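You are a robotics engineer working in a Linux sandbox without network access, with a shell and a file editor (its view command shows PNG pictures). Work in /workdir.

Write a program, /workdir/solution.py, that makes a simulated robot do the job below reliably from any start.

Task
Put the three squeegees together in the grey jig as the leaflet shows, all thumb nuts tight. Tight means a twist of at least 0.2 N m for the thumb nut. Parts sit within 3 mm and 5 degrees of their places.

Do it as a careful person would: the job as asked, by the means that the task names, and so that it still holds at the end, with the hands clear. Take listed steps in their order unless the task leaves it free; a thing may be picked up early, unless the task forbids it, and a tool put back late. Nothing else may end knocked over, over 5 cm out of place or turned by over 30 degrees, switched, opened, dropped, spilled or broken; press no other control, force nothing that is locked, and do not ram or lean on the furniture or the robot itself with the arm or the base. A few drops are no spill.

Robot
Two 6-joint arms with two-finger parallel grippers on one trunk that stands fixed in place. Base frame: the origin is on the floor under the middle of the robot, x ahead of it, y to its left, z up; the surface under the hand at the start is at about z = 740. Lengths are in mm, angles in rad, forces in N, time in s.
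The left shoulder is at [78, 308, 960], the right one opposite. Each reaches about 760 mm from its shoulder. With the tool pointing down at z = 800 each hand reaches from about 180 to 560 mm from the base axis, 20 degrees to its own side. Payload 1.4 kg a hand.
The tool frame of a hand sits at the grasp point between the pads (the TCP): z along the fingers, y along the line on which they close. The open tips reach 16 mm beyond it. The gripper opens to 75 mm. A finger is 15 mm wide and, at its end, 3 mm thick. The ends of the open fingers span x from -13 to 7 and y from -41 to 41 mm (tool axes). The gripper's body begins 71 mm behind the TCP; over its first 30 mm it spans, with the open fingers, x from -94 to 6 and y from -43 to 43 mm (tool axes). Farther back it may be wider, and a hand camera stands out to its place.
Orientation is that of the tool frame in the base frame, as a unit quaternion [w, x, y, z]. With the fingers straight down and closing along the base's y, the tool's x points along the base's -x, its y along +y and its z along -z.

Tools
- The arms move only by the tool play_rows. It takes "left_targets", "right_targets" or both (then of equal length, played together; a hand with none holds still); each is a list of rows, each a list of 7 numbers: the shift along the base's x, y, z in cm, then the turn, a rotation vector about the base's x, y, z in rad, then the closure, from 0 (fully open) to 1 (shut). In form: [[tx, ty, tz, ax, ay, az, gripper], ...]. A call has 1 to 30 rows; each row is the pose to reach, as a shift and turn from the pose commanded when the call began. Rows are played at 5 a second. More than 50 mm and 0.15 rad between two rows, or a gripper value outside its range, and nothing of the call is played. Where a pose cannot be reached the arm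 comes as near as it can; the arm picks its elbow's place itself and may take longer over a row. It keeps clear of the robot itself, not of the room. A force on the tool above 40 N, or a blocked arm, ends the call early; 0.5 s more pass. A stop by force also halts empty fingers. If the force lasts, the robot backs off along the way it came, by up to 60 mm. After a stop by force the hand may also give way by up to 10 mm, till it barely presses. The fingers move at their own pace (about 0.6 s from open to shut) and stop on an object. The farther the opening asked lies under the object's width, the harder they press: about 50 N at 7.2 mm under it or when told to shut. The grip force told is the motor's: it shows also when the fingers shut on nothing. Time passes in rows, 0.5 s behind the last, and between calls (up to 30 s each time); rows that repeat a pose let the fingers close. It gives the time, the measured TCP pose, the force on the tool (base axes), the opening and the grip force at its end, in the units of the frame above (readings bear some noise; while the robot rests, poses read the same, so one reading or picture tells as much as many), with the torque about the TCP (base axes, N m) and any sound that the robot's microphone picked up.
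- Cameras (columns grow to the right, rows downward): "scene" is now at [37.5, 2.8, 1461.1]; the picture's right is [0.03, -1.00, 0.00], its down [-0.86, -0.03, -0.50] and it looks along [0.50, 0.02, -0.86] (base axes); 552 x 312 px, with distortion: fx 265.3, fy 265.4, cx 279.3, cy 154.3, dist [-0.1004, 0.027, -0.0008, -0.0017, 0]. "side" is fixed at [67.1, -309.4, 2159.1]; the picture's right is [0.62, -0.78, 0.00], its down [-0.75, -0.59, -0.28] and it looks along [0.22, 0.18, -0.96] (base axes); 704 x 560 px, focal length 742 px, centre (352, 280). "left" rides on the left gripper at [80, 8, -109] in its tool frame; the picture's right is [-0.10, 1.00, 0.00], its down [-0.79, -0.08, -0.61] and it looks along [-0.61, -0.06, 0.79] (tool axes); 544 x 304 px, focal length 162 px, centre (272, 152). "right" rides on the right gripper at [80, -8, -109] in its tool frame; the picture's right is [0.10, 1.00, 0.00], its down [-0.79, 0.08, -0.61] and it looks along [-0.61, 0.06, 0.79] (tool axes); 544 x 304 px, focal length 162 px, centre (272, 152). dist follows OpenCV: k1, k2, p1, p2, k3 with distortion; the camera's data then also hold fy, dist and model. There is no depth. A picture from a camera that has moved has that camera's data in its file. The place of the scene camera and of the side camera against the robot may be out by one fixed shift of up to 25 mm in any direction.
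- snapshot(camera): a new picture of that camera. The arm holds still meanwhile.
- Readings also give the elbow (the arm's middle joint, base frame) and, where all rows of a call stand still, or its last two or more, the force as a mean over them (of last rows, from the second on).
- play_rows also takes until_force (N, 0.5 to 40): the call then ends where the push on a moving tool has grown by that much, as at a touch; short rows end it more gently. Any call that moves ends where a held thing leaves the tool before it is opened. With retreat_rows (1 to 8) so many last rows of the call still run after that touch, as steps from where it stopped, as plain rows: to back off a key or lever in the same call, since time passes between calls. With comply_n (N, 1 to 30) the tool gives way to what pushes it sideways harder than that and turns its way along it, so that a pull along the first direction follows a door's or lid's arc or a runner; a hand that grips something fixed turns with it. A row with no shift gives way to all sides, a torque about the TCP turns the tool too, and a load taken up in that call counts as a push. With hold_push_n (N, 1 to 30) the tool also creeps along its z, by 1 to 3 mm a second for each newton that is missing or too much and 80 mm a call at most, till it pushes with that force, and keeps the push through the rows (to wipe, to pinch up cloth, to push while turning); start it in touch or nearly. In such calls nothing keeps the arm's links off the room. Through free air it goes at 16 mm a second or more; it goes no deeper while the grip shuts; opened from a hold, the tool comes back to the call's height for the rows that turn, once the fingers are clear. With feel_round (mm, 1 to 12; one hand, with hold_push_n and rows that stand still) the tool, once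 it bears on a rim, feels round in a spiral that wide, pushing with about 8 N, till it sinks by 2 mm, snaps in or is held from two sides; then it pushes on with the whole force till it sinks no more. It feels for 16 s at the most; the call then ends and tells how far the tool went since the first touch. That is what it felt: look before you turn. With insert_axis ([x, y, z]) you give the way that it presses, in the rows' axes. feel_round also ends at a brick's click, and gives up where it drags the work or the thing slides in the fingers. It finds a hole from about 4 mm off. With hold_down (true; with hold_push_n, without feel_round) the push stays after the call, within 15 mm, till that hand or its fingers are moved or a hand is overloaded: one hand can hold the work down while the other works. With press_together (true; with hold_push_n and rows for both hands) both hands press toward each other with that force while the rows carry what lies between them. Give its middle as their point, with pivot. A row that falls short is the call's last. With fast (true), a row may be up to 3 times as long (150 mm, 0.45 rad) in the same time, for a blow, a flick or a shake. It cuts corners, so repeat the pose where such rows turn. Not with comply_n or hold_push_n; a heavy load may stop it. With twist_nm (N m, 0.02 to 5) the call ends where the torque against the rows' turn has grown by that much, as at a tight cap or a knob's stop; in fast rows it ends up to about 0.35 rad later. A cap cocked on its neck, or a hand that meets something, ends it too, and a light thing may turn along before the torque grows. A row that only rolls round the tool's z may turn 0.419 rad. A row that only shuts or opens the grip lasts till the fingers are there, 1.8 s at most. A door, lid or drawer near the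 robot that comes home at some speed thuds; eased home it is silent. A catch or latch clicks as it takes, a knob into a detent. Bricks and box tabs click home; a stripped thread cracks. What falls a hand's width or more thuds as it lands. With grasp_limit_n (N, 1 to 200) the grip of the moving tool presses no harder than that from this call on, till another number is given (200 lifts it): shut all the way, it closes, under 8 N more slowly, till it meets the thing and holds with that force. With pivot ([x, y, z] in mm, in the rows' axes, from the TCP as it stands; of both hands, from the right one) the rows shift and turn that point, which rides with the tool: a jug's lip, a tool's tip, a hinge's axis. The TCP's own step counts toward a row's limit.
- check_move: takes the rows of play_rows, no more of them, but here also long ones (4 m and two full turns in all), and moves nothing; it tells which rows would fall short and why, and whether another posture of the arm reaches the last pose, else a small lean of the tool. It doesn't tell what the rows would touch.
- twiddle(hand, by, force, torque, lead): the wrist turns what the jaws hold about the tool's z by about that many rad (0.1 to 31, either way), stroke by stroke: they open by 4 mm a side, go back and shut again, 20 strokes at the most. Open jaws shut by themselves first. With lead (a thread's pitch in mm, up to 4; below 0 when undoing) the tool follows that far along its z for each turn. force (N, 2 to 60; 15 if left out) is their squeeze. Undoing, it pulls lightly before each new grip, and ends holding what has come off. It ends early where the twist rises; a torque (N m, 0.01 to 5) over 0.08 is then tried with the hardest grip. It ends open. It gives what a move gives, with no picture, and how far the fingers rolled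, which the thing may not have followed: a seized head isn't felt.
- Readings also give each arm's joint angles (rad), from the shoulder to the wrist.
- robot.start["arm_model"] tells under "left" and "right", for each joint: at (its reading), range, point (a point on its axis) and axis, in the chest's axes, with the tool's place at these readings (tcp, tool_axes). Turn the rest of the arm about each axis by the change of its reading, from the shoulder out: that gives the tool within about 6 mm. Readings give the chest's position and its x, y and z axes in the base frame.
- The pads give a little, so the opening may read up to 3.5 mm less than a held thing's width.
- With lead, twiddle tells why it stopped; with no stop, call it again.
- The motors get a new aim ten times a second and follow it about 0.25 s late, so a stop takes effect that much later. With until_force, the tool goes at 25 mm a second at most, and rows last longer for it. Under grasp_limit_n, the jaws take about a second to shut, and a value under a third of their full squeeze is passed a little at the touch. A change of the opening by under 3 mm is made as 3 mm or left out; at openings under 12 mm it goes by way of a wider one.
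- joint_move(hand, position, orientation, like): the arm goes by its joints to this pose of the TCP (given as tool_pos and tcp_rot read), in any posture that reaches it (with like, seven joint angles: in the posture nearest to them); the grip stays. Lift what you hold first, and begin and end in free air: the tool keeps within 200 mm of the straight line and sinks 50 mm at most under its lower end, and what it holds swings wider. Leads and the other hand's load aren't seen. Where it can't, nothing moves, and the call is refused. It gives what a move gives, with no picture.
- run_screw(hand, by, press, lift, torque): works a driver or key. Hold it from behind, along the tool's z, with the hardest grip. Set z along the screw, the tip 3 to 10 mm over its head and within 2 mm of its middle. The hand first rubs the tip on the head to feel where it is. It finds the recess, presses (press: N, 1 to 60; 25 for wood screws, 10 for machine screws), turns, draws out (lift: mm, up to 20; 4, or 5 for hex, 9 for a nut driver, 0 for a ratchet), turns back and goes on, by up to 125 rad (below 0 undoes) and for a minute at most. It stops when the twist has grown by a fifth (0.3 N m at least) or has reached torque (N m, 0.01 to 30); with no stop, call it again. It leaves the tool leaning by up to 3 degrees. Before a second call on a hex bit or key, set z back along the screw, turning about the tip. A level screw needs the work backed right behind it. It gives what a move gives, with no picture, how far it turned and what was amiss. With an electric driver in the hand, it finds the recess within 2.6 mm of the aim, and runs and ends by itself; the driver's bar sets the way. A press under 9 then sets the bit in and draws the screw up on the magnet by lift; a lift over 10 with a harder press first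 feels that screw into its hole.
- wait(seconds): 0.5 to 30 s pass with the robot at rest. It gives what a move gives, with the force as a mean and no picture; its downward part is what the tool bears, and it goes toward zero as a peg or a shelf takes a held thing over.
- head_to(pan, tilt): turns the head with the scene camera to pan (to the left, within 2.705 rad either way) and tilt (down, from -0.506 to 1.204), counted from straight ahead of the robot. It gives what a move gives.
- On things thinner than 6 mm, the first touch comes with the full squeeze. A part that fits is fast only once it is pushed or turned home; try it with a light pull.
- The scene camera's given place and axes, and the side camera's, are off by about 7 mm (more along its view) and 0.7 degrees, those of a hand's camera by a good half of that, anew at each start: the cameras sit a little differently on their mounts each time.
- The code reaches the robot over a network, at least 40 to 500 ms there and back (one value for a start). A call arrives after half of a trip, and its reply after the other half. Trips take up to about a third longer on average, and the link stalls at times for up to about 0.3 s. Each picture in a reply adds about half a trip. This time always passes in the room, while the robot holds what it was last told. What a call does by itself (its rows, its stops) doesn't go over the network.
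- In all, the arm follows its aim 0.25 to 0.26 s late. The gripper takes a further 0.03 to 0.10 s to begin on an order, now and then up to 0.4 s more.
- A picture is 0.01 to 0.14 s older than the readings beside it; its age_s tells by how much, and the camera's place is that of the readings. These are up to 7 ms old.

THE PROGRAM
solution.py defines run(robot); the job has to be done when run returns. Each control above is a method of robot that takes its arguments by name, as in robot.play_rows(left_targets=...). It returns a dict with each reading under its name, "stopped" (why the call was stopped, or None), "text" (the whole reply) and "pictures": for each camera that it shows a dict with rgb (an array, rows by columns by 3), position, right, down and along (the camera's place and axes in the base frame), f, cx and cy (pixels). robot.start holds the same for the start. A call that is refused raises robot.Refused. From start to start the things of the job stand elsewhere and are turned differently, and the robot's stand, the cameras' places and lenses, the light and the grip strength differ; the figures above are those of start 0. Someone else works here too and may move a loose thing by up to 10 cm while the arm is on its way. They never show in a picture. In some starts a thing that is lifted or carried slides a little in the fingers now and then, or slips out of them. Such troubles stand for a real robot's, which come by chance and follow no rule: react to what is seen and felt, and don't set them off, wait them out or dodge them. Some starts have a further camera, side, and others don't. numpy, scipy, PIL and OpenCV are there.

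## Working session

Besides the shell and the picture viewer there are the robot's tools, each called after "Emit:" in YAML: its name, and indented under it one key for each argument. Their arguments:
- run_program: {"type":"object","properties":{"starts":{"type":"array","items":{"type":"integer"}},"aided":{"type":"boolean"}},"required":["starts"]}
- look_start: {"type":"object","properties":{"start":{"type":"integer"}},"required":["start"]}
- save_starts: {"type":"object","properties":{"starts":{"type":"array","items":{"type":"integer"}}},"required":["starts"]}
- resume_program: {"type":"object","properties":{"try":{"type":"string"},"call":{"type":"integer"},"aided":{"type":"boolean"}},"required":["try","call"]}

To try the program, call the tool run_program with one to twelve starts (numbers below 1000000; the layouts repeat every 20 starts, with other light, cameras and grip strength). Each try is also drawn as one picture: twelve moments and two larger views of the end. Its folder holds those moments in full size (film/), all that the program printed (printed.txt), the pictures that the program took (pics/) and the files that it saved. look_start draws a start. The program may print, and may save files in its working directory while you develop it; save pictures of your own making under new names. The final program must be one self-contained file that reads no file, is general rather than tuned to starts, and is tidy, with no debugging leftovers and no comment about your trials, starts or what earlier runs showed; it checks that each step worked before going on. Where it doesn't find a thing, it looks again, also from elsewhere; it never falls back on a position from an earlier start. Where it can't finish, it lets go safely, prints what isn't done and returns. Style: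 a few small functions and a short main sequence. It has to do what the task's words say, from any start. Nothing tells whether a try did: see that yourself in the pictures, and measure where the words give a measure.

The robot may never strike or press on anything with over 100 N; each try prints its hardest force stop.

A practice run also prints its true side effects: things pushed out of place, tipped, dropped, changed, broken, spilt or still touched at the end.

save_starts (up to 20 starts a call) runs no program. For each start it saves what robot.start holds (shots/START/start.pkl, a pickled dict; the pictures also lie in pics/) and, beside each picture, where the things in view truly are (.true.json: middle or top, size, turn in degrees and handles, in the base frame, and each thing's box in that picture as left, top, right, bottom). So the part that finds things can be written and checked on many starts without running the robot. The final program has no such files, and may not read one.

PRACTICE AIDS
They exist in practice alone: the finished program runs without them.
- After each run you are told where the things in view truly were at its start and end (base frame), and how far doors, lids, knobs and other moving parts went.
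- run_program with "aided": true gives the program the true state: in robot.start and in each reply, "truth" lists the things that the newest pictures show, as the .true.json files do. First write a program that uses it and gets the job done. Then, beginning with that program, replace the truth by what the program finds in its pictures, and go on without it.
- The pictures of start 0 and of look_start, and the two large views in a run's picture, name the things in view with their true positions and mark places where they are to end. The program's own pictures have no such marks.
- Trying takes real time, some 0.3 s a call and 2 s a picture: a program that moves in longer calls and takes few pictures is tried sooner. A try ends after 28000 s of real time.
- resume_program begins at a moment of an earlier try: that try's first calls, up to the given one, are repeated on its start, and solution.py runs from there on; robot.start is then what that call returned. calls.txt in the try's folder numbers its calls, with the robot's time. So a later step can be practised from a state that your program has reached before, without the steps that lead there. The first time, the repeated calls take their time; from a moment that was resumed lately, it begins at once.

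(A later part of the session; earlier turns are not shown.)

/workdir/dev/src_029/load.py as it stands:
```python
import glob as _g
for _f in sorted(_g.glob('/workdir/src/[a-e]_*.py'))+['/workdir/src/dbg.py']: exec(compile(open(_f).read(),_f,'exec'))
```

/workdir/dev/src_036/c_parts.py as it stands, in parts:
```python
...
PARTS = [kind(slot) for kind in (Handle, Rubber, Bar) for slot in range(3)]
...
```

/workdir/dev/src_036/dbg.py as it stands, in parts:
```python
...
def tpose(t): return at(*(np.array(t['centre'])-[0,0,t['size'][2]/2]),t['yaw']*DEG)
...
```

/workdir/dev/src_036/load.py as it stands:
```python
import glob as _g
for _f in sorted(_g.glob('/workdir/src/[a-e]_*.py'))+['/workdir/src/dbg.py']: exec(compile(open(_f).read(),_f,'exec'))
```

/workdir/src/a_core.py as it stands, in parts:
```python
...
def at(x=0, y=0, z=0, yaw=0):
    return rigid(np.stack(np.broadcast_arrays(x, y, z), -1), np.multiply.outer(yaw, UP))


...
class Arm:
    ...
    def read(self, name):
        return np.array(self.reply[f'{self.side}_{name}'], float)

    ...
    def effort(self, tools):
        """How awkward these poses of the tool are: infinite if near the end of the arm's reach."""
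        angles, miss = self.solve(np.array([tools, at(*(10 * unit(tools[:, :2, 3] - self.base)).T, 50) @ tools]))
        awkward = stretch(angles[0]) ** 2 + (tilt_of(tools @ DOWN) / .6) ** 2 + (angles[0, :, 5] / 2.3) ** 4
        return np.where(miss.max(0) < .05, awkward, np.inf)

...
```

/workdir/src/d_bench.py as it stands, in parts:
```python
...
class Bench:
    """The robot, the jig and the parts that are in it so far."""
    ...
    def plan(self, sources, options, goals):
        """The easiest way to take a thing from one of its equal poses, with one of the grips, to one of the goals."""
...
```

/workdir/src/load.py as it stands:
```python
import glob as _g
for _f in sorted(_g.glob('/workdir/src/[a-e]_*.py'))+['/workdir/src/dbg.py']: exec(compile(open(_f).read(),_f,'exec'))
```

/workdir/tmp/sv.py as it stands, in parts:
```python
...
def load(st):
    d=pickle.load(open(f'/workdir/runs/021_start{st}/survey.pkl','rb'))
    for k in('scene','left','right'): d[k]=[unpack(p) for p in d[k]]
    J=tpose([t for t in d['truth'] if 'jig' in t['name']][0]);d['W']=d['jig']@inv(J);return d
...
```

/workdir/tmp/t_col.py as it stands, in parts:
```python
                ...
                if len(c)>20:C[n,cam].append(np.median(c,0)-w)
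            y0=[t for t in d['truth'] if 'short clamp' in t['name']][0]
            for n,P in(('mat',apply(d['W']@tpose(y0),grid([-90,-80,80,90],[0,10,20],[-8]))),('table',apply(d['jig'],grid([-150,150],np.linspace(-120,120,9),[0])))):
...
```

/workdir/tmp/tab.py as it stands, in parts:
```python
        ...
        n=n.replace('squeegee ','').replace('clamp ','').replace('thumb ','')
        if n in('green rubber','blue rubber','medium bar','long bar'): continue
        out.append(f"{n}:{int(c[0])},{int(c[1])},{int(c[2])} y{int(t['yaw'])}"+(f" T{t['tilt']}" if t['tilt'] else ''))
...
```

```bash
cd /workdir && cat src/e_steps.py
```

```text
# ---------------------------------------------------------------- taking and placing

def lower(arm, goal, force=4):
    """Go gently down to the goal or to a touch, and tell how far above the goal that is. A stop may be the joints'
    friction, so it has to come twice."""
    for _ in range(3):
        before = arm.tool()[2, 3]
        if not arm.go(goal, pace=2.5, until_force=force) or before - arm.tool()[2, 3] < 1.5:
            break
    log('  lowered', d6(inv(goal @ DOWN) @ arm.tool() @ DOWN), arm.read('contact_force'), bool(arm.reply['stopped'])) #D
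    return (arm.tool() - goal)[2, 3]


def pick(part, plan, width):
    """Take the part and lift it. Gives its pose in the tool's frame."""
    arm, pose = plan.arm, plan.source
    arm.travel(raised(pose @ plan.grip, 28), opening=width + 14)
    for _ in range(3):
        view = arm.look()
        found = locate(part.filtered(view), part.shape, pose, (8, 8, 4, .01, .01, part.spread[5]), enough=.8)
        shot('pick', view, part, found, pose) #D
        if found.share < .45:
            raise Trouble(f'the {part.name} is not where it was')
        pose = found.pose
        if norm(arm.tool() - raised(pose @ plan.grip, 15)) < 1.5:
            break
        arm.settle(raised(pose @ plan.grip, 15))
    short = lower(arm, pose @ plan.grip, 6)
    if short > 5:
        raise Trouble(f'the fingers do not get down to the {part.name}')
    arm.go(opening=0, rest=3)
    log('  gripped', round(short, 1), arm.read('grip_width'), d6(plan.grip @ inv(arm.tool()) @ pose)) #D
    check_grip(arm, part.name, width)
    arm.go(raised(arm.tool(), 30), pace=15)
    check_grip(arm, part.name, width)
    return inv(raised(pose @ plan.grip, short)) @ pose


def check_grip(arm, name, width):
    if not width - 4.5 < arm.read('grip_width') < width + 2:
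        raise Trouble(f'the {name} is not in the fingers')


def let_go(arm, height=30):
    arm.go(opening=min(75, arm.read('grip_width') + 12), rest=2)
    arm.go(raised(arm.tool(), height), pace=15)


def set_down(arm, goal):
    arm.travel(raised(goal, 15))
    lower(arm, raised(goal, -2))
    let_go(arm)


def see_fit(bench, arm, part, hold):
    """The part's pose in the fingers, in which it may have slid, and its seat."""
    check_grip(arm, part.name, part.width)
    view = arm.look()
    found = part.fit_held(view, arm.tool() @ hold)
    shot('hold', view, part, found, arm.tool() @ hold) #D
    if found.share < .3:
        raise Trouble(f'the {part.name} does not show in the fingers')
    view.cover(part.shape.points(found.pose))
    return inv(arm.tool()) @ found.pose, bench.see_seat(view, part)


def gap(part, pose, seat):
    """How far the part's ends are from their places, at most: across and in height."""
    ends = np.outer((-1, 1), [max(part.size[0] / 2 - 20, 0), 0, 0])
    miss = apply(pose, ends) - apply(seat, ends)
    return norm(miss[:, :2], axis=1).max(), miss[:, 2].max()


def feel_height(arm, nut, hold, seat):
    """The nut's pose in the fingers, put right by a touch on its stud: it is too small to judge its distance by eye."""
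    arm.settle(raised(seat @ at(y=5), nut.rim + 8) @ inv(hold))
    lower(arm, raised(seat @ at(y=5), nut.rim - 6) @ inv(hold))
    height = gap(nut, arm.tool() @ hold, seat)[1]
    log('  felt', round(height, 1)) #D
    arm.go(raised(arm.tool(), 5))
    return hold @ at(z=nut.rim - height)


SEARCH = rigid(np.r_[np.zeros((2, 3)), spokes(4), np.zeros((1, 3)), 2 * spokes(7)])


def insert(bench, part, plan, hold):
    """Line the held part up over its seat and lower it. Where it doesn't go in, try a little to the side."""
    arm, twin = plan.arm, inv(bench.jig @ part.seat) @ plan.goal
    arm.travel(raised(plan.goal @ inv(hold), part.rim + 14))
    seen, seat = see_fit(bench, arm, part, hold)
    if isinstance(part, Nut):
        hold = seen = feel_height(arm, part, seen, seat @ twin)
    arm.go(raised(seat @ twin, part.rim + 5) @ inv(seen), pace=10)
    seen, seat = see_fit(bench, arm, part, hold)
    for aside in twin @ SEARCH:
        arm.settle(raised(seat @ aside, part.rim + 3.5) @ inv(seen))
        lower(arm, raised(seat @ aside, part.release - 1) @ inv(seen))
        seen, seat = see_fit(bench, arm, part, hold)
        across, height = gap(part, arm.tool() @ seen, seat @ twin)
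        log('  down', round(across, 2), round(height, 1), d6(inv(seat @ twin) @ arm.tool() @ seen)) #D
        if across < 3 and height < part.rim - 4:
            return let_go(arm)
        arm.go(raised(arm.tool(), max(4, part.rim + 4 - height)), pace=10)
    raise Trouble(f'the {part.name} does not go into its place')


def seen_gap(bench, arm, part):
    """The gap between a part that was let go and its seat."""
    view = arm.look()
    seat = bench.see_seat(view, part, part)
    found = best_fit(part.filtered(view), part.shape, [seat, raised(seat, 5)], (.5, .5, 5, .01, .04, .008), 4)
    shot('seated', view, part, found, seat) #D
    return gap(part, found.pose, seat) if found.share > .4 else (np.inf, np.inf)


def press_home(part, plan):
    """Press on a strip with the shut fingers. Tells how far above its seat it stays."""
    arm, touch = plan.arm, raised(plan.goal @ plan.grip, part.size[2] + 1)
    arm.go(raised(touch, 25), opening=0)
    height = lower(arm, raised(touch, -3), 6) - 3
    log('  pressed', round(height, 1)) #D
    let_go(arm)
    return height


def check_seated(bench, part, plan):
    across, height = seen_gap(bench, plan.arm, part)
    if isinstance(part, (Rubber, Bar)) and across < 2.5 and height > 2.5:
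        height = press_home(part, plan)
    if across > 2.5 or height > part.slack:
        raise Trouble(f'the {part.name} does not sit in its place')


# ---------------------------------------------------------------- bringing things within reach

def approach(bench, shape, pose, options, way, opening):
    """Put the fingers at that one of these poses on a thing from which they can follow a shift. Gives the arm."""
    efforts = np.array([arm.effort(pose @ options) + arm.effort(rigid(way) @ pose @ options) for arm in bench.arms])
    if efforts.min() == np.inf:
        raise Trouble('a thing lies out of reach')
    arm, grip = bench.use(bench.arms[efforts.min(1).argmin()]), options[efforts.min(0).argmin()]
    log(' pull', arm.side, fmt(pose @ grip @ DOWN), way) #D
    arm.travel(raised(pose @ grip, 45), opening=opening)
    for _ in range(2):
        view = arm.look()
        found = locate(view, shape, pose, (10, 10, 6, .02, .02, .1), enough=.8)
        shot('pull', view, shape, found, pose) #D
        if found.share < .45:
            raise Trouble('a thing is not where it was')
        pose = found.pose
        arm.settle(raised(pose @ grip, 22))
    if lower(arm, pose @ grip) > 3.5:
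        raise Trouble('the fingers do not get down to a thing')
    return arm


def drag(arm, way, lift=0):
    """Take the fingers, and what they hold or hook, along a shift. The joints' give is made up for."""
    start, lag = raised(arm.tool(), lift), 0
    for shift in np.linspace(0, way, int(norm(way) / 8) + 2).tolist() + [way] * 4:
        wanted = arm.solve(rigid(shift) @ start)[0]
        arm.go(arm.tool(wanted + lag), pace=8, follow=0)
        lag += .6 * (wanted - arm.angles())
        log('  drag', np.array(shift), (arm.tool() - arm.tool(wanted))[:3, 3], arm.read('contact_force'), (arm.tool(wanted + lag) - arm.tool(wanted))[:3, 3]) #D
        if norm(arm.read('contact_force')) > 25:
            break
    arm.go(raised(arm.tool(), -lift), pace=10, follow=0)


def move_jig(bench, way):
    """Slide the jig by one of its nearest brackets. That end is raised a little, so as not to catch on the table's edge."""
    ahead = np.sign(bench.jig[0, 1])
    slot, options = 0 if ahead > 0 else 2, []
    for side in (-1, 1):
        outside, yaws = (10.3, [(1 - side) * np.pi / 2]) if bench.fitted else (4.5, [0, np.pi])
        options += list(grips((side * (LENGTHS[slot] / 2 + outside), SLOT_Y[slot] - 22.5 * ahead, PLATE + 1), 0, yaws, [0]))
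    arm = approach(bench, bench.work(), bench.jig, np.array(options), way, 40)
    arm.go(opening=0, rest=3)
    log('  gripped', arm.read('grip_width')) #D
    check_grip(arm, 'jig', 28)
    drag(arm, way, 6)
    let_go(arm, 50)


def fetch_jig(bench):
    """The far studs are beyond the hands' reach, so the empty jig is brought nearer."""
    jig = bench.find_jig()
    bench.home = jig if bench.home is None else bench.home
    beyond = jig[0, 3] - np.mean([arm.base[0] for arm in bench.arms]) - 315
    if beyond > 15:
        move_jig(bench, np.array([-beyond, 0, 0]))
    return beyond <= 15


def return_jig(bench):
    way = (bench.home - bench.find_jig())[:3, 3]
    if norm(way) > 35:
        move_jig(bench, way - 20 * unit(way))
    return norm(way) <= 35


def pull_strip(bench, part, pose):
    """Pull it towards the robot by its far edge, with the straight side of two open fingers."""
    ahead, way = np.sign(pose[0, 1]), np.array([-65., 0, 0])
    hooks = grips((0, ahead * (part.width / 2 + 13), 2), 0, [ahead * np.pi / 2])
    arm = approach(bench, part.shape, pose, hooks, way, 75)
    drag(arm, way)
    arm.go(at(4, 0, 4) @ arm.tool(), at(4, 0, 35) @ arm.tool(), pace=15)


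def resting(shape, poses, height):
    """The poses, set down on a level."""
    return raised(poses, height - shape.points(poses)[..., 2].min(-1))


def plan_stopover(bench, part, pose):
    """A handle goes to a free place on its mat, by its ridge or a stud; a nut onto the jig's plate, as upright as may be."""
    if isinstance(part, Handle):
        goals = free_places(bench.overview(), part, yaw_of(bench.jig))
        goals = np.concatenate([goals @ at(yaw=yaw) for yaw in (0, np.pi)])
        studs = [grips((side * STUD_X[part.slot], STUD_Y, 24), 7, (-np.pi / 2, np.pi / 2)) for side in (-1, 1)]
        for options, width in ((part.grips, part.width), (np.concatenate(studs), 6)):
            if plan := bench.plan(pose[None], options, goals):
                return plan, width
    else:
        upright = tilt_of(pose) < 20 * DEG
        sources = pose @ at(yaw=ALL_ROUND if upright else heading(pose[2]) + np.array([0, np.pi]))
        options = grips((0, 0, 11), 5.5, [0], LEANS if upright else np.arange(-180, 180, 5) * DEG)
        stand = min((bench.jig @ at(x, -75, PLATE) for x in (-97, 97)), key=lambda place: abs(place[1, 3]))
        for tilt in np.array([0, 10, 20, 30, 50, 90, 105]) * DEG:
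            goals = np.concatenate([stand @ at(yaw=ALL_ROUND) @ rigid(turn=(0, way * tilt, 0)) for way in (-1, 1)])
            if plan := bench.plan(sources, options, resting(part.shape, goals, stand[2, 3])):
                return plan, part.width
    raise Trouble(f'the {part.name} lies out of reach')


def rearrange(bench, part, pose):
    """Make a part that can't go straight to its seat easier to take."""
    if isinstance(part, (Rubber, Bar)):
        return pull_strip(bench, part, pose)
    plan, width = plan_stopover(bench, part, pose)
    log(' stopover', plan.arm.side, fmt(plan.source @ plan.grip @ DOWN), fmt(plan.goal), fmt(plan.goal @ plan.grip @ DOWN), round(plan.effort, 2)) #D
    set_down(bench.use(plan.arm), plan.goal @ inv(pick(part, plan, width)))


# ---------------------------------------------------------------- the steps

TIGHT = .35                                 # N m: well over the 0.2 that is asked, as the wrist's reading is coarse


def prepare_arm(bench, arm):
    jig = bench.find_jig()
    return calibrate(arm, jig) and norm(bench.find_jig() - jig) < 6


def place(bench, part):
    bench.find_jig()
    pose = bench.find(part)
    askew = tilt_of(pose) > (8 * DEG if isinstance(part, Nut) else 25 * DEG)
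    pose = at(*pose[:3, 3], yaw_of(pose)) if tilt_of(pose) < (8 if isinstance(part, Nut) else 3) * DEG else pose
    twins = at(yaw=part.twins)
    plan = None if askew else bench.plan(pose @ twins, part.grips, bench.jig @ part.seat @ twins)
    if plan is None:
        rearrange(bench, part, pose)
        return False
    log(' plan', plan.arm.side, fmt(plan.source @ plan.grip @ DOWN), fmt(plan.goal @ plan.grip @ DOWN), round(plan.effort, 2)) #D
    bench.use(plan.arm)
    hold = pick(part, plan, part.width)
    try:
        insert(bench, part, plan, hold)
    except Trouble:
        if plan.arm.read('grip_width') > 4:
            set_down(plan.arm, plan.source @ inv(hold))
        raise
    check_seated(bench, part, plan)
    bench.fitted.append(part)
    return True


def line_up(bench, arm, nut):
    """Bring the open fingers round the nut. Gives the tool's poses along a stroke, which keep the wrist over it."""
    place = (bench.jig @ nut.seat)[:3, 3]
    stroke = grips((0, 0, 12), 5.5, heading(place[:2] - arm.base) + np.arange(112.5, -113, -7.5) * DEG, [10 * DEG])
    stroke = stroke[arm.reaches(at(*place) @ stroke)]
    if len(stroke) < 15:
        raise Trouble(f'the {nut.name} is out of reach')
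    middle = stroke[len(stroke) // 2]
    arm.travel(at(*place + 28 * UP) @ middle, opening=40)
    for _ in range(2):
        place = bench.see_seat(arm.look(), nut)[:3, 3]
        arm.go(at(*place + 22 * UP) @ middle)
    lower(arm, at(*place) @ middle)
    return raised(at(*place) @ stroke, np.linspace(0, -1, len(stroke)))


def regrip(arm, nut, stroke):
    """Take the nut anew at the stroke's start. Gives the twist that is read while the wrist turns nothing."""
    arm.go(opening=40, rest=2)
    reached = norm(stroke[:, :3, 0] - arm.tool()[:3, 0], axis=1).argmin()
    arm.go(*stroke[reached::-1], stroke[1])
    idle = arm.read('wrist_torque')[2]
    arm.go(opening=0, rest=2)
    check_grip(arm, nut.name, nut.width)
    return idle


def turn_tight(arm, nut, stroke):
    """One stroke. Where the nut resists it is turned on in steps, as the hand springs back from a stop."""
    idle = regrip(arm, nut, stroke)
    stopped = arm.go(*stroke[2:], twist_nm=.25)
    log('  stroke', len(stroke), norm(stroke[:, :3, 0] - arm.tool()[:3, 0], axis=1).argmin(), round(idle, 2), arm.read('wrist_torque')[2], arm.read('contact_force'), stopped) #D
    if stopped or arm.read('wrist_torque')[2] - idle > .2:
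        idle = regrip(arm, nut, stroke)
        for pose in stroke[2:14]:
            arm.go(pose, rest=2, follow=0)
            log('   step', round(idle, 2), arm.read('wrist_torque')[2], round(yaw_of(inv(pose @ DOWN) @ arm.tool() @ DOWN) / DEG, 1), arm.read('contact_force')) #D
            if arm.read('wrist_torque')[2] - idle > TIGHT:
                for q in stroke[norm(stroke - pose, axis=(1, 2)).argmin() + 1:][:EXTRA]: #D
                    arm.go(q, rest=2, follow=0); log('   more', arm.read('wrist_torque')[2], round(yaw_of(inv(q @ DOWN) @ arm.tool() @ DOWN) / DEG, 1), arm.read('contact_force')) #D
                return True
    return False


def tighten(bench, nut):
    arm = bench.use(bench.nearer_arm(bench.jig @ nut.seat))
    stroke = line_up(bench, arm, nut)
    if not any(turn_tight(arm, nut, stroke) for _ in range(450 // len(stroke))):
        raise Trouble(f'the {nut.name} does not get tight')
    let_go(arm)
    return seen_gap(bench, arm, nut)[1] < 4


def persist(step, bench, *things, tries=8):
    """Repeat a step till it tells that it is done. After a trouble, let go and begin it again."""
    reason = 'it does not come right'
    for _ in range(tries):
        try:
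            log('==', step.__name__, *(getattr(thing, 'name', '') for thing in things), 't', max(arm.reply['clock'] for arm in bench.arms)) #D
            for arm in bench.arms:
                if arm.closure == 1:
                    let_go(arm)
            if step(bench, *things):
                return
        except Trouble as trouble:
            log('TROUBLE', trouble) #D
            reason = trouble
    raise Trouble(reason)
```

```bash
cd /workdir && cat src/x_dev.py src/dbg.py src/spy.py dev.sh build.sh; cat tmp/t_n2.py; cat tmp/nut2.py
```

```text
def checkpoint(b,k):
    pickle.dump(dict(start={q:v for q,v in START.items()},jig=b.jig,home=b.home,grey=b.grey,fitted=[PARTS.index(p) for p in b.fitted],k=k,
        arms=[(a.errors,a.grey,a.aim,a.closure) for a in b.arms]),open('state_%d.pkl'%b.robot.n,'wb'));log('CHECKPOINT',b.robot.n)
def steps(b):
    S=[(prepare_arm,a) for a in b.arms]+[(fetch_jig,)]
    for p in PARTS:
        S.append((place,p))
        if isinstance(p,Nut): S.append((tighten,p))
    return S+[(return_jig,)]
def run(robot):
    global START
    t0=time.time();k0=0
    if RESUME:
        st=pickle.load(open('/workdir/runs/%s/state_%d.pkl'%RESUME,'rb'));spy=Spy(robot,RESUME[1]);now=robot.start;START=spy.start=st['start'];b=Bench(spy)
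        b.jig,b.home,b.grey,b.fitted,k0=st['jig'],st['home'],st['grey'],[PARTS[i] for i in st['fitted']],st['k']
        for a,s in zip(b.arms,st['arms']): a.errors,a.grey,a.aim,a.closure=s;a.reply=now
    else: b=Bench(Spy(robot));START=robot.start
    try:
        for k,(f,*a) in enumerate(steps(b)):
            if k<k0 or k in SKIP: continue
            if k>=2:
                b.robot.wait(seconds=.5);checkpoint(b,k)
            if k>=STOP: break
            persist(f,b,*a,tries=TRIES)
    except Trouble as e: print('NOT DONE',e)
    finally:
        pickle.dump(SHOTS,open('shots.pkl','wb'));print('real',round(time.time()-t0),'cpu',round(time.process_time()))
    for a in b.arms: a.park()
import sys,pickle,time,json,glob,os
np.set_printoptions(precision=2,suppress=True,linewidth=170)
def draw(view,items,k=3,mask=False):
    rgb=np.clip(view.rgb,0,255).astype(np.uint8)
    im=cv2.resize(rgb[...,::-1],None,fx=k,fy=k,interpolation=cv2.INTER_CUBIC)
    if mask:
        cs,_=cv2.findContours((cv2.resize(view.free,None,fx=k,fy=k)<.5).astype(np.uint8),cv2.RETR_LIST,cv2.CHAIN_APPROX_NONE);cv2.drawContours(im,cs,-1,(255,255,0),1)
    for (sh,M),col in zip(items,[(0,0,255),(255,0,255),(0,255,255),(255,0,0)]*9):
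        for p in view.outline(sh,M)[1]: cv2.circle(im,tuple(np.round(((p+.5)*k-.5)*8).astype(int)),7,col,-1,cv2.LINE_AA,3)
    return im
def tpose(t): return at(*(np.array(t['centre'])-[0,0,t['size'][2]/2]),t['yaw']*DEG)
def fmt(M):
    v=six(at(yaw=-yaw_of(M))@M);return '(%.1f %.1f %.1f y%.1f t%.1f %.1f)'%(*M[:3,3],yaw_of(M)/DEG,v[3]/DEG,v[4]/DEG)
def d6(M):
    v=six(M);return '[%.1f %.1f %.1f | %.1f %.1f %.1f]'%(*v[:3],*(v[3:]/DEG))
def tile(ims,cols):
    H=max(i.shape[0] for i in ims);W=max(i.shape[1] for i in ims)
    ims=[cv2.copyMakeBorder(i,0,H-i.shape[0],0,W-i.shape[1],0) for i in ims]
    while len(ims)%cols: ims.append(np.zeros_like(ims[0]))
    return np.vstack([np.hstack(ims[r:r+cols]) for r in range(0,len(ims),cols)])
def scatter(x,y,c=None,title='',W=230,H=170):
    im=np.full((H,W,3),255,np.uint8);x,y=np.array(x,float),np.array(y,float);c=np.zeros(len(x)) if c is None else np.array(c,float)
    n=lambda v:(v-v.min())/(np.ptp(v)+1e-9)
    col=cv2.applyColorMap((n(c)*255).astype(np.uint8)[None],cv2.COLORMAP_JET)[0]
    for a,b,k in zip(n(x),n(y),col): cv2.circle(im,(int(8+a*(W-16)),int(H-20-b*(H-42))),2,k.tolist(),-1)
    cv2.putText(im,'%s y%.1f..%.1f'%(title,y.min(),y.max()),(2,12),0,.38,(0,0,0));cv2.putText(im,'x %.0f..%.0f'%(x.min(),x.max()),(2,H-4),0,.38,(0,0,0))
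    cv2.rectangle(im,(0,0),(W-1,H-1),(150,150,150));return im
class Spy:
    def __init__(s,r,n=0): s.r=r;s.start=r.start;s.n=n
    def __getattr__(s,k):
        def f(**kw):
            s.n+=1;rep=getattr(s.r,k)(**kw);s.last=rep
            if k=='snapshot': rep['pictures'][kw['camera']]['call']=s.n
            if rep.get('stopped') and not('until_force' in kw or 'twist_nm' in kw): log('STOP',s.n,rep['stopped'])
            for l in rep.get('text','').splitlines():
                if any(w in l for w in('sound','short','heard','microphone')): log('TEXT',s.n,l[:200])
            return rep
        return f
LOG=open('log.txt','w');SHOTS=[];SPY=[None]
def log(*a): print(*a,file=LOG,flush=True)
def shot(tag,view,thing,found,guess):
    shape=getattr(thing,'shape',thing);name=getattr(thing,'name','')
    log('   ~%d'%view.data['call'],tag,name,round(found.share,2),d6(inv(guess)@found.pose),fmt(found.pose) if tag in('examine','pull') else '')
    pts,spots,_=view.outline(shape,found.pose)
    SHOTS.append(dict(tag=tag,name=name,call=view.data['call'],cam=view.pose,grey=view.grey,free=np.packbits(view.free>.5),guess=guess,pose=found.pose,share=found.share,spots=spots.astype(np.float32)))
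#!/bin/bash
cd /workdir; (cat src/[a-e]_*.py src/dbg.py src/spy.py; echo 'RESUME=None;SKIP=();STOP=99;TRIES=6;EXTRA=0'; echo "$2"; cat src/x_$1.py) > solution.py; python3 tmp/names.py solution.py
#!/bin/bash
# the final file
cd /workdir; cat src/[a-f]_*.py | grep -v '#D$' > solution.py; python3 tmp/names.py solution.py
exec(open('/workdir/tmp/nut2.py').read())
W=float(sys.argv[1]) if len(sys.argv)>1 else 3
STEPS=np.arange(-32,32.1,.5)
RING=spokes(24)
HUB,HEAD=(np.concatenate([RING*r+UP*(z-8) for r,z in p]) for p in (((7.5,0),(7.5,6.5)),((12.3,6.3),(12.3,15),(11.3,16))))
def stencil(turn):
    layers=np.zeros((2,65,65),np.uint8)
    for layer,points in ((0,HUB),(0,HEAD),(1,3*RING+8*UP*np.sign(turn[2,2]))):
        cv2.fillConvexPoly(layers[layer],cv2.convexHull(np.int32(16*(32+2*(points@turn.T)[:,1::-1]))),255,cv2.LINE_AA,4)
    return np.float32(layers/255).transpose(1,2,0)
def maps(view,frame):
    px=view.pixels(apply(frame,grid(STEPS,STEPS,[0]).reshape(len(STEPS),len(STEPS),3)))
    yellow=sample(np.minimum(likeness(view,nut.colour,(.13,.2,2))/.45,1),px)
    yellow=cv2.morphologyEx(yellow,cv2.MORPH_CLOSE,np.ones((11,11)))
    dark=cv2.morphologyEx(np.log(sample(view.rgb[...,0],px)+10),cv2.MORPH_BLACKHAT,np.ones((15,15)))
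    return np.dstack([yellow-.5,W*(np.minimum(dark,.7)-.25)*yellow]).astype(np.float32)
yaw,tilt=np.r_[[(0,0)],grid(np.arange(0,360,10),np.arange(10,181,10))].T*DEG
TURNS=at(yaw=yaw)@rigid(turn=np.outer(tilt,[0,1,0]))
def estimate(V,place):
    for turns in (TURNS[::37],TURNS):
        total,rays=0,[]
        for v in V:
            frame=facing(v,place);m=maps(v,frame)
            best=[cv2.minMaxLoc(cv2.matchTemplate(m,stencil(frame[:3,:3].T@t[:3,:3]),cv2.TM_CCORR))[1::2] for t in turns]
            total=total+np.array([b[0] for b in best])/4
            rays.append(unit(apply(frame,[[*(np.array(b[1][::-1])/2-16),0] for b in best])-v.pose[:3,3]))
        k=total.argmax();across=[np.eye(3)-np.outer(r[k],r[k]) for r in rays]
        place=np.linalg.solve(sum(across),sum(a@v.pose[:3,3] for a,v in zip(across,V)))
    return rigid(place)@turns[k]@at(z=-8),total
ims=[];t0=time.time()
for name,place,V in sets():
    pose,total=estimate(V[::2],place);k=total.argmax();ax=TURNS[:,:3,2];far=ax@ax[k]<np.cos(35*DEG)
    c=apply(pose,[0,0,8]);row=[]
    for v in V:
        R=22;q=np.round(v.pixels(c)).astype(int);im=cv2.resize(cv2.copyMakeBorder(bgr(v),R,R,R,R,0)[q[1]:q[1]+2*R,q[0]:q[0]+2*R],None,fx=3,fy=3,interpolation=cv2.INTER_CUBIC)
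        im=cv2.convertScaleAbs(im,alpha=1.5)
        for p in v.outline(nut.shape,pose)[1]: cv2.circle(im,tuple(np.round((p-q+R+.5)*3).astype(int)),0,(255,0,0),-1)
        row.append(im)
    txt='%s t%d h%d z%.0f s%d m%d up%d'%(name,round(tilt[k]/DEG),round(yaw[k]/DEG),c[2],total[k],total[k]-total[far].max(),total[k]-total[0]);print(txt,end=' | ')
    if tilt[k]>15*DEG: im=np.hstack(row);cv2.putText(im,txt,(2,12),0,.45,(255,255,255));ims.append(im)
print(time.time()-t0);cv2.imwrite('/workdir/tmp/m.png',tile(ims,3))
exec(open('/workdir/tmp/rv.py').read())
nut=PARTS[-1]
def sets():
    for d in sorted(glob.glob('/workdir/runs/038*')):
        S=shots(os.path.basename(d))
        for k in range(6):
            G=[s for s in S if s['tag']=='nut%d'%k]
            if len(G)==3: yield d[-3:]+'/%d'%k,G[0]['pose'][:3,3]+8*UP,[view_of(s) for s in G]
def facing(view,place):
    z=unit(view.pose[:3,3]-place);x=unit(np.cross(z,view.pose[:3,1]))
    return rigid(place,Rotation.from_matrix(np.transpose([x,np.cross(z,x),z])).as_rotvec())
```

View /workdir/start0/pics/000_scene.png

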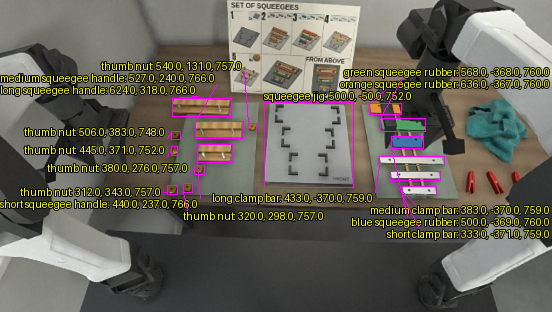

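```bash
cd /workdir && ls; ls runs | tail -30; cat tmp/rv.py tmp/t_reach.py tmp/rep.py tmp/sh.py
```

```text
__pycache__
build.sh
dev
dev.sh
lib0.py
pics
runs
shots
solution.py
src
start0
tmp
vis0.py
034_start107
035_start100
035_start105
035_start107
036_start200
036_start201
036_start202
036_start203
036_start204
036_start205
036_start206
036_start207
036_start208
036_start209
036_start210
036_start211
037_start202
037_start203
037_start204
037_start208
037_start209
037_start210
037_start211
037_start218
038_start202
038_start204
038_start208
038_start209
038_start211
038_start218
exec(open('/workdir/src/load.py').read())
sys.path.insert(0,'/workdir/tmp');from pm import picmap
def log(*a):pass
def shot(*a):pass
def rundir(r): return glob.glob('/workdir/runs/'+r+'*')[0]
def shots(r):
    run=rundir(r);S=pickle.load(open(run+'/shots.pkl','rb'));PM=picmap(run)
    for s in S: s['file']=PM.get(s['call']);s['run']=os.path.basename(run)
    return S
def picture(f):
    d=json.load(open(f[:-4]+'.json'));d['rgb']=cv2.imread(f)[...,::-1].copy();return d
def view_of(s):
    v=View(picture(s['file']),s['cam'],s['grey']);v.free=np.unpackbits(s['free'])[:v.free.size].reshape(v.free.shape).astype(np.float32);return v
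PART={p.name:p for p in PARTS}
def grey3(a): return cv2.cvtColor((np.clip(a,0,1)*255).astype(np.uint8),cv2.COLOR_GRAY2BGR)
def bgr(v): return np.clip(v.rgb[...,::-1],0,255).astype(np.uint8)
exec(open('/workdir/tmp/rv.py').read())
class R: start=pickle.load(open('/workdir/shots/0/start.pkl','rb'))
b=Bench(R());b.jig=at(375,0,740,-np.pi/2);a=b.arms[0]
print(a.base,a.range/DEG,a.points)
rs=np.arange(400,760,2.)
for name,yaw in (('roll0',0),('roll90',90),('roll-90',-90),('roll45',45)):
  out=[]
  for lean in (0,10,20,25,30,35,40,45,50,55,60):
    T=np.array([leaning((a.base[0]+r,a.base[1],0),yaw*DEG,lean*DEG,0) for r in rs]);T=at(z=762)@T@at(z=-TIP)
    ok=a.reaches(T);e=np.isfinite(a.effort(T));low=apply(T[0],np.r_[GRIPPER,HAND])[:,2].min()
    out.append('%d:%d/%d(z%d)'%(lean,rs[ok].max() if ok.any() else 0,rs[e].max() if e.any() else 0,low))
  print(name,*out)
# rep.py run : short report of each start of a run
import sys,glob,re
for d in sorted(glob.glob('/workdir/runs/'+sys.argv[1]+'*')):
    try: L=open(d+'/log.txt').read().splitlines()
    except Exception: print(d,'no log');continue
    out=[];cur='';ck=''
    for l in L:
        if l.startswith('CHECKPOINT'): ck=l.split()[1]
        if l.startswith('=='): cur=re.sub(r"squeegee's | t [\d.]+$",'',l[3:])
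        if l.startswith('TROUBLE') and not any(w in l for w in('cannot be taken','come nearer','go back')): out.append('[%s %s] %s'%(ck,cur,l[8:]))
        if l.startswith(('STOP','TEXT')): out.append('[%s %s] %s'%(ck,cur,re.sub(r'[\d.]+','',l.replace('out of reach, approached as far as the arm can','')) [:75] if l[0]=='T' else l[:75]))
    hops=sum(1 for l in L if l.startswith('  down'))-sum(1 for l in L if 'seated' in l and l.startswith('   ~'))
    print(d.split('/')[-1],'steps',sum(l.startswith('==') for l in L),'stopovers',sum(l.startswith(' stopover') for l in L),'pulls',sum(l.startswith(' pull') for l in L),'hops',sum(1 for a,b in zip(L,L[1:]) if a.startswith('  down') and 'hold' in b),'last:',cur)
    prev=None
    for o in out:
        if o!=prev: print('   ',o)
        prev=o
# sh.py run [filters: tag / call numbers / lo-hi] : montage of logged fits
import sys,pickle,glob,cv2,numpy as np
run=glob.glob('/workdir/runs/'+sys.argv[1]+'*')[0];S=pickle.load(open(run+'/shots.pkl','rb'));A=sys.argv[2:]
opt=dict(a.split('=') for a in A if '=' in a);A=[a for a in A if '=' not in a]
k=float(opt.get('k',2));cols=int(opt.get('c',3));crop=list(map(int,opt.get('crop','130,40,420,260').split(',')))
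tags=[a for a in A if not a[0].isdigit()];calls=set()
for a in A:
    if a[0].isdigit(): lo,hi=(a.split('-')*2)[:2];calls|=set(range(int(lo),int(hi)+1))
sel=[s for s in S if (not tags or s['tag'] in tags) and (not calls or s['call'] in calls) and opt.get('n','') in s['name']]
ims={}
sys.path.insert(0,'/workdir/tmp');from pm import picmap;PM=picmap(run)
for s in sel:
    f=[PM[s['call']]]
    if not f: continue
    if s['call'] not in ims: ims[s['call']]=[cv2.resize(cv2.imread(f[0]),None,fx=k,fy=k,interpolation=cv2.INTER_CUBIC),[],None]
    im,t,_=ims[s['call']];col=[(0,0,255),(255,0,255),(255,255,0),(255,0,0)][len(t)%4];t.append('%s %.2f'%(s['tag'],s['share']))
    if len(s['spots']): ims[s['call']][2]=s['spots'].mean(0)
    if 'raw' not in opt:
        for p in s['spots']: cv2.circle(im,tuple(np.round(((p+.5)*k-.5)*8).astype(int)),5,col,-1,cv2.LINE_AA,3)
out=[]
for c,(im,t,m) in ims.items():
    x0,y0,x1,y1=crop
    if 'r' in opt and m is not None:
        r=int(opt['r']);x0,y0=int(np.clip(m[0]-r,0,544-2*r)),int(np.clip(m[1]-r,0,304-2*r));x1,y1=x0+2*r,y0+2*r
    im=im[int(y0*k):int(y1*k),int(x0*k):int(x1*k)].copy();cv2.putText(im,'%d '%c+' '.join(t),(3,14),0,.45,(0,255,255),1);out.append(im)
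H=max(i.shape[0] for i in out);W=max(i.shape[1] for i in out);out=[cv2.copyMakeBorder(i,0,H-i.shape[0],0,W-i.shape[1],0) for i in out[:int(opt.get('max',24))]]
while len(out)%cols: out.append(out[0]*0)
cv2.imwrite('/workdir/tmp/m.png',np.vstack([np.hstack(out[r:r+cols]) for r in range(0,len(out),cols)]));print(len(out))
```

```bash
cd /workdir && ls shots | tr '\n' ' '; ls shots/0 shots/0/pics; python3 - <<'E'
import json,glob
f=glob.glob('/workdir/shots/0/pics/*scene*.true.json')[0]
d=json.load(open(f));print(type(d), json.dumps(d)[:700])
E
```

```text
0 1 10 11 12 13 14 15 16 17 18 19 2 20 21 22 23 24 25 26 27 28 29 3 30 31 32 33 34 35 36 37 38 39 4 5 6 7 8 9 shots/0:
pics
start.pkl

shots/0/pics:
000_left.json
000_left.png
000_left.true.json
000_right.json
000_right.png
000_right.true.json
000_scene.json
000_scene.png
000_scene.true.json
000_side.json
000_side.png
000_side.true.json
<class 'dict'> {"time_s": 0.0, "things": [{"name": "squeegee jig", "centre": [500.0, -50.0, 752.0], "size": [260.0, 300.0, 24.0], "yaw": -90.0, "tilt": 0, "foot_top_z": [740.0, 764.0], "box": [264, 102, 353, 187]}, {"name": "long squeegee handle", "centre": [624.0, 318.0, 766.0], "size": [200.0, 56.0, 34.0], "yaw": -91.0, "tilt": 0, "foot_top_z": [749.0, 783.0], "box": [172, 98, 231, 116]}, {"name": "orange squeegee rubber", "centre": [636.0, -367.0, 760.0], "size": [200.0, 42.0, 7.0], "yaw": -89.0, "tilt": 0, "foot_top_z": [757.0, 764.0], "box": [369, 103, 401, 114]}, {"name": "long clamp bar", "centre": [433.0, -370.0, 759.0], "size": [200.0, 22.0, 5.0], "yaw": -89.0, "tilt": 0, "foot_top_z": [757.0, 762
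```

```bash
cd /workdir && cat > tmp/lay.py <<'E'
import json,glob
def layout(k):
    T={}
    for s in (k,k+20):
      for f in sorted(glob.glob('/workdir/shots/%d/pics/*.true.json'%s)):
        for t in json.load(open(f))['things']:
            key=(t['name'],)+((round(t['centre'][0]/12),round(t['centre'][1]/12)) if 'nut' in t['name'] else ())
            if s==k: T.setdefault(key,t)
    return list(T.values())
E
python3 - <<'E'
exec(open('/workdir/tmp/lay.py').read())
for k in range(20):
    L=layout(k);f=lambda t:'%d,%d,y%d%s'%(*t['centre'][:2],t['yaw'],',t%d'%t['tilt'] if t['tilt'] else '')
    g=lambda w:' '.join(t['name'][0]+':'+f(t) for t in sorted(L,key=lambda t:t['size'][0]) if w in t['name'])
    print(k,'J',g('jig')[2:],'| H',g('handle'),'| R',g('rubber'),'| B',g('bar'),'| N',' '.join('%d,%d%s'%(*t['centre'][:2],',t%d'%t['tilt'] if t['tilt'] else '') for t in L if 'nut' in t['name']))
E
```

```text
0 J 500,-50,y-90 | H s:440,237,y-88 m:527,240,y-88 l:624,318,y-91 | R b:500,-369,y-89 g:568,-368,y-89 o:636,-367,y-89 | B s:333,-371,y-89 m:383,-370,y-89 l:433,-370,y-89 | N 506,383 445,371,t52 312,343 540,131 380,276 320,298
1 J 450,50,y-90 | H s:402,375,y-95 m:489,367,y-95 l:576,360,y-95 | R b:451,-231,y-87 g:519,-227,y-87 o:587,-223,y-87 | B s:284,-241,y-87 m:334,-238,y-87 l:384,-235,y-87 | N 367,484 332,377 495,478 293,330 396,257 347,246,t51
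2 J 400,100,y-90 | H s:372,432,y97 m:463,424,y-98 l:579,451,y95 | R b:397,-182,y-90 g:465,-182,y-90 o:533,-181,y-90 | B s:230,-184,y-90 m:280,-183,y-90 l:330,-183,y-90 | N 473,288 232,328 375,348 363,516 203,273,t90 301,288
3 J 500,100,y-90 | H s:455,389,y-91 m:542,388,y-91 l:662,469,y-90 | R b:497,-181,y-91 g:565,-183,y-91 o:633,-184,y-91 | B s:331,-177,y-91 m:381,-178,y-91 l:431,-179,y-91 | N 307,465,t90 421,287 584,520,t48 505,511 421,511 336,332
4 J 500,100,y-90 | H s:425,374,y95 m:548,395,y-90 l:635,395,y-90 | R b:498,-231,y-88 g:566,-228,y-88 o:634,-226,y-88 | B s:331,-237,y-88 m:381,-235,y-88 l:431,-233,y-88 | N 429,504 556,283 479,530,t13 416,255,t90 329,274 377,534,t90
5 J 456,110,y92 | H s:414,418,y89 m:551,402,y-89 l:638,404,y-89 | R b:494,-184,y-90 g:562,-183,y-90 o:630,-183,y-90 | B s:327,-184,y-90 m:377,-184,y-90 l:427,-184,y-90 | N 486,308 567,520 349,358 342,512 328,458 444,539,t90
6 J 450,0,y-90 | H s:407,312,y-85 m:493,320,y-85 l:580,327,y-85 | R b:451,-298,y-96 g:518,-305,y-96 o:586,-311,y-96 | B s:284,-282,y-96 m:334,-287,y-96 l:384,-291,y-96 | N 348,256 434,432 272,301 353,429 387,388 516,182,t90
7 J 500,0,y-90 | H s:461,295,y-90 m:603,191,y-170 l:631,351,y88 | R b:502,-299,y-86 g:570,-294,y-86 o:638,-290,y-86 | B s:336,-311,y-86 m:386,-308,y-86 l:435,-304,y-86 | N 561,354 465,406 332,432,t13 487,183 437,200 373,261
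8 J 450,-50,y-90 | H s:410,248,y-90 m:494,355,y99 l:584,249,y-90 | R b:462,-362,y-91 g:530,-363,y-91 o:598,-363,y-91 | B s:295,-361,y-91 m:345,-361,y-91 l:395,-361,y-91 | N 290,113,t14 314,380,t52 292,323 499,140 301,261 339,184
9 J 400,0,y-90 | H s:361,294,y-87 m:448,299,y-87 l:548,328,y-87 | R b:408,-301,y-90 g:476,-301,y-90 o:544,-301,y-90 | B s:241,-301,y-90 m:291,-301,y-90 l:341,-301,y-90 | N 308,209 209,402,t49 407,432,t14 389,209 209,330,t90 221,216,t51
10 J 500,50,y-90 | H s:460,405,y-87 m:547,410,y-87 l:634,415,y-87 | R b:519,-233,y-90 g:587,-233,y-90 o:655,-234,y-90 | B s:352,-232,y-90 m:402,-232,y-90 l:452,-232,y-90 | N 484,225 458,294 386,340 322,289,t53 585,305 331,452
11 J 500,100,y-90 | H s:367,392,y-106 m:539,405,y-92 l:671,477,y100 | R b:503,-195,y-90 g:571,-196,y-90 o:639,-196,y-90 | B s:336,-194,y-90 m:386,-194,y-90 l:436,-195,y-90 | N 448,260 371,520 512,267,t90 438,518 331,289 607,319
12 J 450,100,y-90 | H s:411,395,y-90 m:498,395,y-90 l:578,464,y-92 | R b:462,-224,y-91 g:530,-225,y-91 o:598,-226,y-91 | B s:295,-221,y-91 m:345,-222,y-91 l:395,-223,y-91 | N 356,506 260,303,t90 344,365 287,349 481,513 571,250,t90
13 J 500,0,y-90 | H s:445,335,y171 m:543,305,y-86 l:630,311,y-86 | R b:501,-312,y-93 g:569,-315,y-93 o:637,-319,y-93 | B s:334,-303,y-93 m:384,-306,y-93 l:434,-308,y-93 | N 447,444,t90 454,263 378,401 434,206 558,187 360,183
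14 J 500,0,y-90 | H s:455,295,y-90 m:542,294,y-90 l:629,294,y-90 | R b:505,-322,y-85 g:573,-316,y-85 o:641,-311,y-85 | B s:339,-337,y-85 m:389,-332,y-85 l:438,-328,y-85 | N 306,280,t90 484,184 528,406 432,412 398,284 309,212,t13
15 J 500,0,y-90 | H s:447,297,y-94 m:534,291,y-94 l:636,373,y-103 | R b:493,-307,y-91 g:561,-308,y-91 o:629,-309,y-91 | B s:326,-306,y-91 m:376,-306,y-91 l:426,-307,y-91 | N 446,377 346,416 312,214 645,180 379,168,t52 595,148,t90
16 J 500,-50,y-90 | H s:458,259,y-90 m:548,359,y86 l:632,258,y-90 | R b:502,-352,y-90 g:570,-353,y-90 o:638,-353,y-90 | B s:335,-351,y-90 m:385,-352,y-90 l:435,-352,y-90 | N 439,383 311,335,t13 414,142 365,289 491,152 388,236
17 J 500,0,y-90 | H s:449,289,y-89 m:536,290,y-89 l:665,333,y127 | R b:515,-301,y-88 g:583,-299,y-88 o:651,-297,y-88 | B s:348,-307,y-88 m:398,-305,y-88 l:448,-303,y-88 | N 382,302 325,260 365,425,t90 380,212 476,170 337,163
18 J 450,-50,y-90 | H s:411,245,y-90 m:498,245,y-90 l:639,297,y93,t11 | R b:448,-331,y-93 g:516,-334,y-93 o:584,-338,y-93 | B s:282,-322,y-93 m:332,-324,y-93 l:382,-327,y-93 | N 477,356 430,328 266,202,t51 376,361 297,315 314,390,t90
19 J 450,-50,y-90 | H s:405,244,y-87 m:492,248,y-87 l:578,252,y-87 | R b:460,-346,y-87 g:528,-343,y-87 o:596,-339,y-87 | B s:293,-355,y-87 m:343,-353,y-87 l:393,-350,y-87 | N 405,384 473,356 278,127 417,134 488,143 247,230,t90
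```

```bash
cd /workdir && cat > tmp/t_plan5.py <<'E'
exec(open('/workdir/tmp/rv.py').read());exec(open('/workdir/tmp/lay.py').read())
class R: start=pickle.load(open('/workdir/shots/0/start.pkl','rb'))
b=Bench(R())
for a in b.arms: print(a.base)
NAME={'short rubber':'blue','medium rubber':'green','long rubber':'orange','short bar':'short clamp','medium bar':'medium clamp','long bar':'long clamp'}
def truth(L,p):
    key=NAME.get(p.name,p.name.replace(' handle',' squeegee handle'));return tpose([t for t in L if t['name'].startswith(key)][0])
for k in map(int,sys.argv[1].split(',')):
  L=layout(k);J=tpose([t for t in L if 'jig' in t['name']][0])
  for jx in map(int,sys.argv[2].split(',')):
    b.jig=at(jx-J[0,3])@J;b.fitted=[];out=[]
    for p in PARTS[:9]:
        pose=truth(L,p);tw=at(yaw=p.twins);res='-'
        pl=b.plan(pose@tw,p.grips,b.jig@p.seat@tw)
        if pl: res='%.1f%s'%(pl.effort,pl.arm.side[0])
        else:
            near=at(min(0,480-pose[0,3]))@pose
            for nm,q in (('near',near),('turn',near@at(yaw=np.pi))):
                pl=b.plan(q@tw,p.grips,b.jig@p.seat@tw)
                if pl: res='%s%.1f%s'%(nm,pl.effort,pl.arm.side[0]);break
        out.append(p.name[0]+p.name.split()[1][0]+':'+res);b.fitted.append(p)
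    for p in PARTS[9:]:
        e=[b.effort(a,(b.jig@p.seat@at(yaw=p.twins))[:,None]@p.grips).min() for a in b.arms];out.append('n%.1f/%.1f'%tuple(e));b.fitted.append(p)
    print(k,jx,*out)
E
time python3 tmp/t_plan5.py 5 375,360,345,330; python3 tmp/t_plan5.py 3,4,0,11 375
```

```text
[ 60.2 300.2]
[  60.2 -299.8]
5 375 sh:0.4l mh:0.6l lh:near0.1l sr:- mr:near0.9r lr:near0.4r sb:0.9l mb:0.5r lb:0.1r n0.0/0.5 n0.0/1.2 n0.0/0.0 n0.0/0.5 n0.0/0.0 n0.0/0.2
5 360 sh:0.4l mh:0.6l lh:near0.1l sr:turn2.3r mr:near0.8r lr:near0.3r sb:0.9l mb:0.5r lb:0.1r n0.0/0.5 n0.0/1.0 n0.0/0.0 n0.0/0.4 n0.0/0.0 n0.0/0.2
5 345 sh:0.4l mh:0.6l lh:turn2.2l sr:2.3r mr:near0.6r lr:near0.3r sb:0.9l mb:0.3r lb:0.1r n0.0/0.4 n0.0/0.8 n0.0/0.0 n0.0/0.3 n0.0/0.0 n0.0/0.2
5 330 sh:0.4l mh:0.6l lh:- sr:2.1r mr:near0.6r lr:near0.3r sb:0.9l mb:0.2r lb:0.1r n0.0/0.3 n0.0/0.8 n0.0/0.0 n0.0/0.3 n0.0/0.0 n0.0/0.2
[ 60.2 300.2]
[  60.2 -299.8]
3 375 sh:0.3l mh:0.3l lh:near0.5l sr:0.1r mr:0.6r lr:near1.3r sb:0.0r mb:0.2r lb:1.7r n0.0/0.0 n0.0/0.0 n0.0/0.3 n0.0/0.0 n0.0/inf n0.0/0.2
4 375 sh:0.1l mh:0.3l lh:near0.3l sr:0.1r mr:0.4r lr:near1.4r sb:0.1r mb:0.3r lb:1.8r n0.0/0.0 n0.0/0.0 n0.0/0.3 n0.0/0.0 n0.0/inf n0.0/0.2
0 375 sh:0.1l mh:0.2l lh:near1.5l sr:0.3r mr:0.3r lr:near0.3r sb:0.1r mb:0.1r lb:0.1r n0.0/0.0 n0.0/0.0 n0.0/0.0 n0.1/0.0 n0.1/0.2 n0.8/0.0
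11 375 sh:0.6l mh:0.3l lh:near0.1l sr:0.1r mr:1.3r lr:near1.3r sb:0.0r mb:0.3r lb:1.7r n0.0/0.0 n0.0/0.0 n0.0/0.3 n0.0/0.0 n0.0/inf n0.0/0.2
real	0m8.235s
user	0m7.298s
sys	0m1.005s
```

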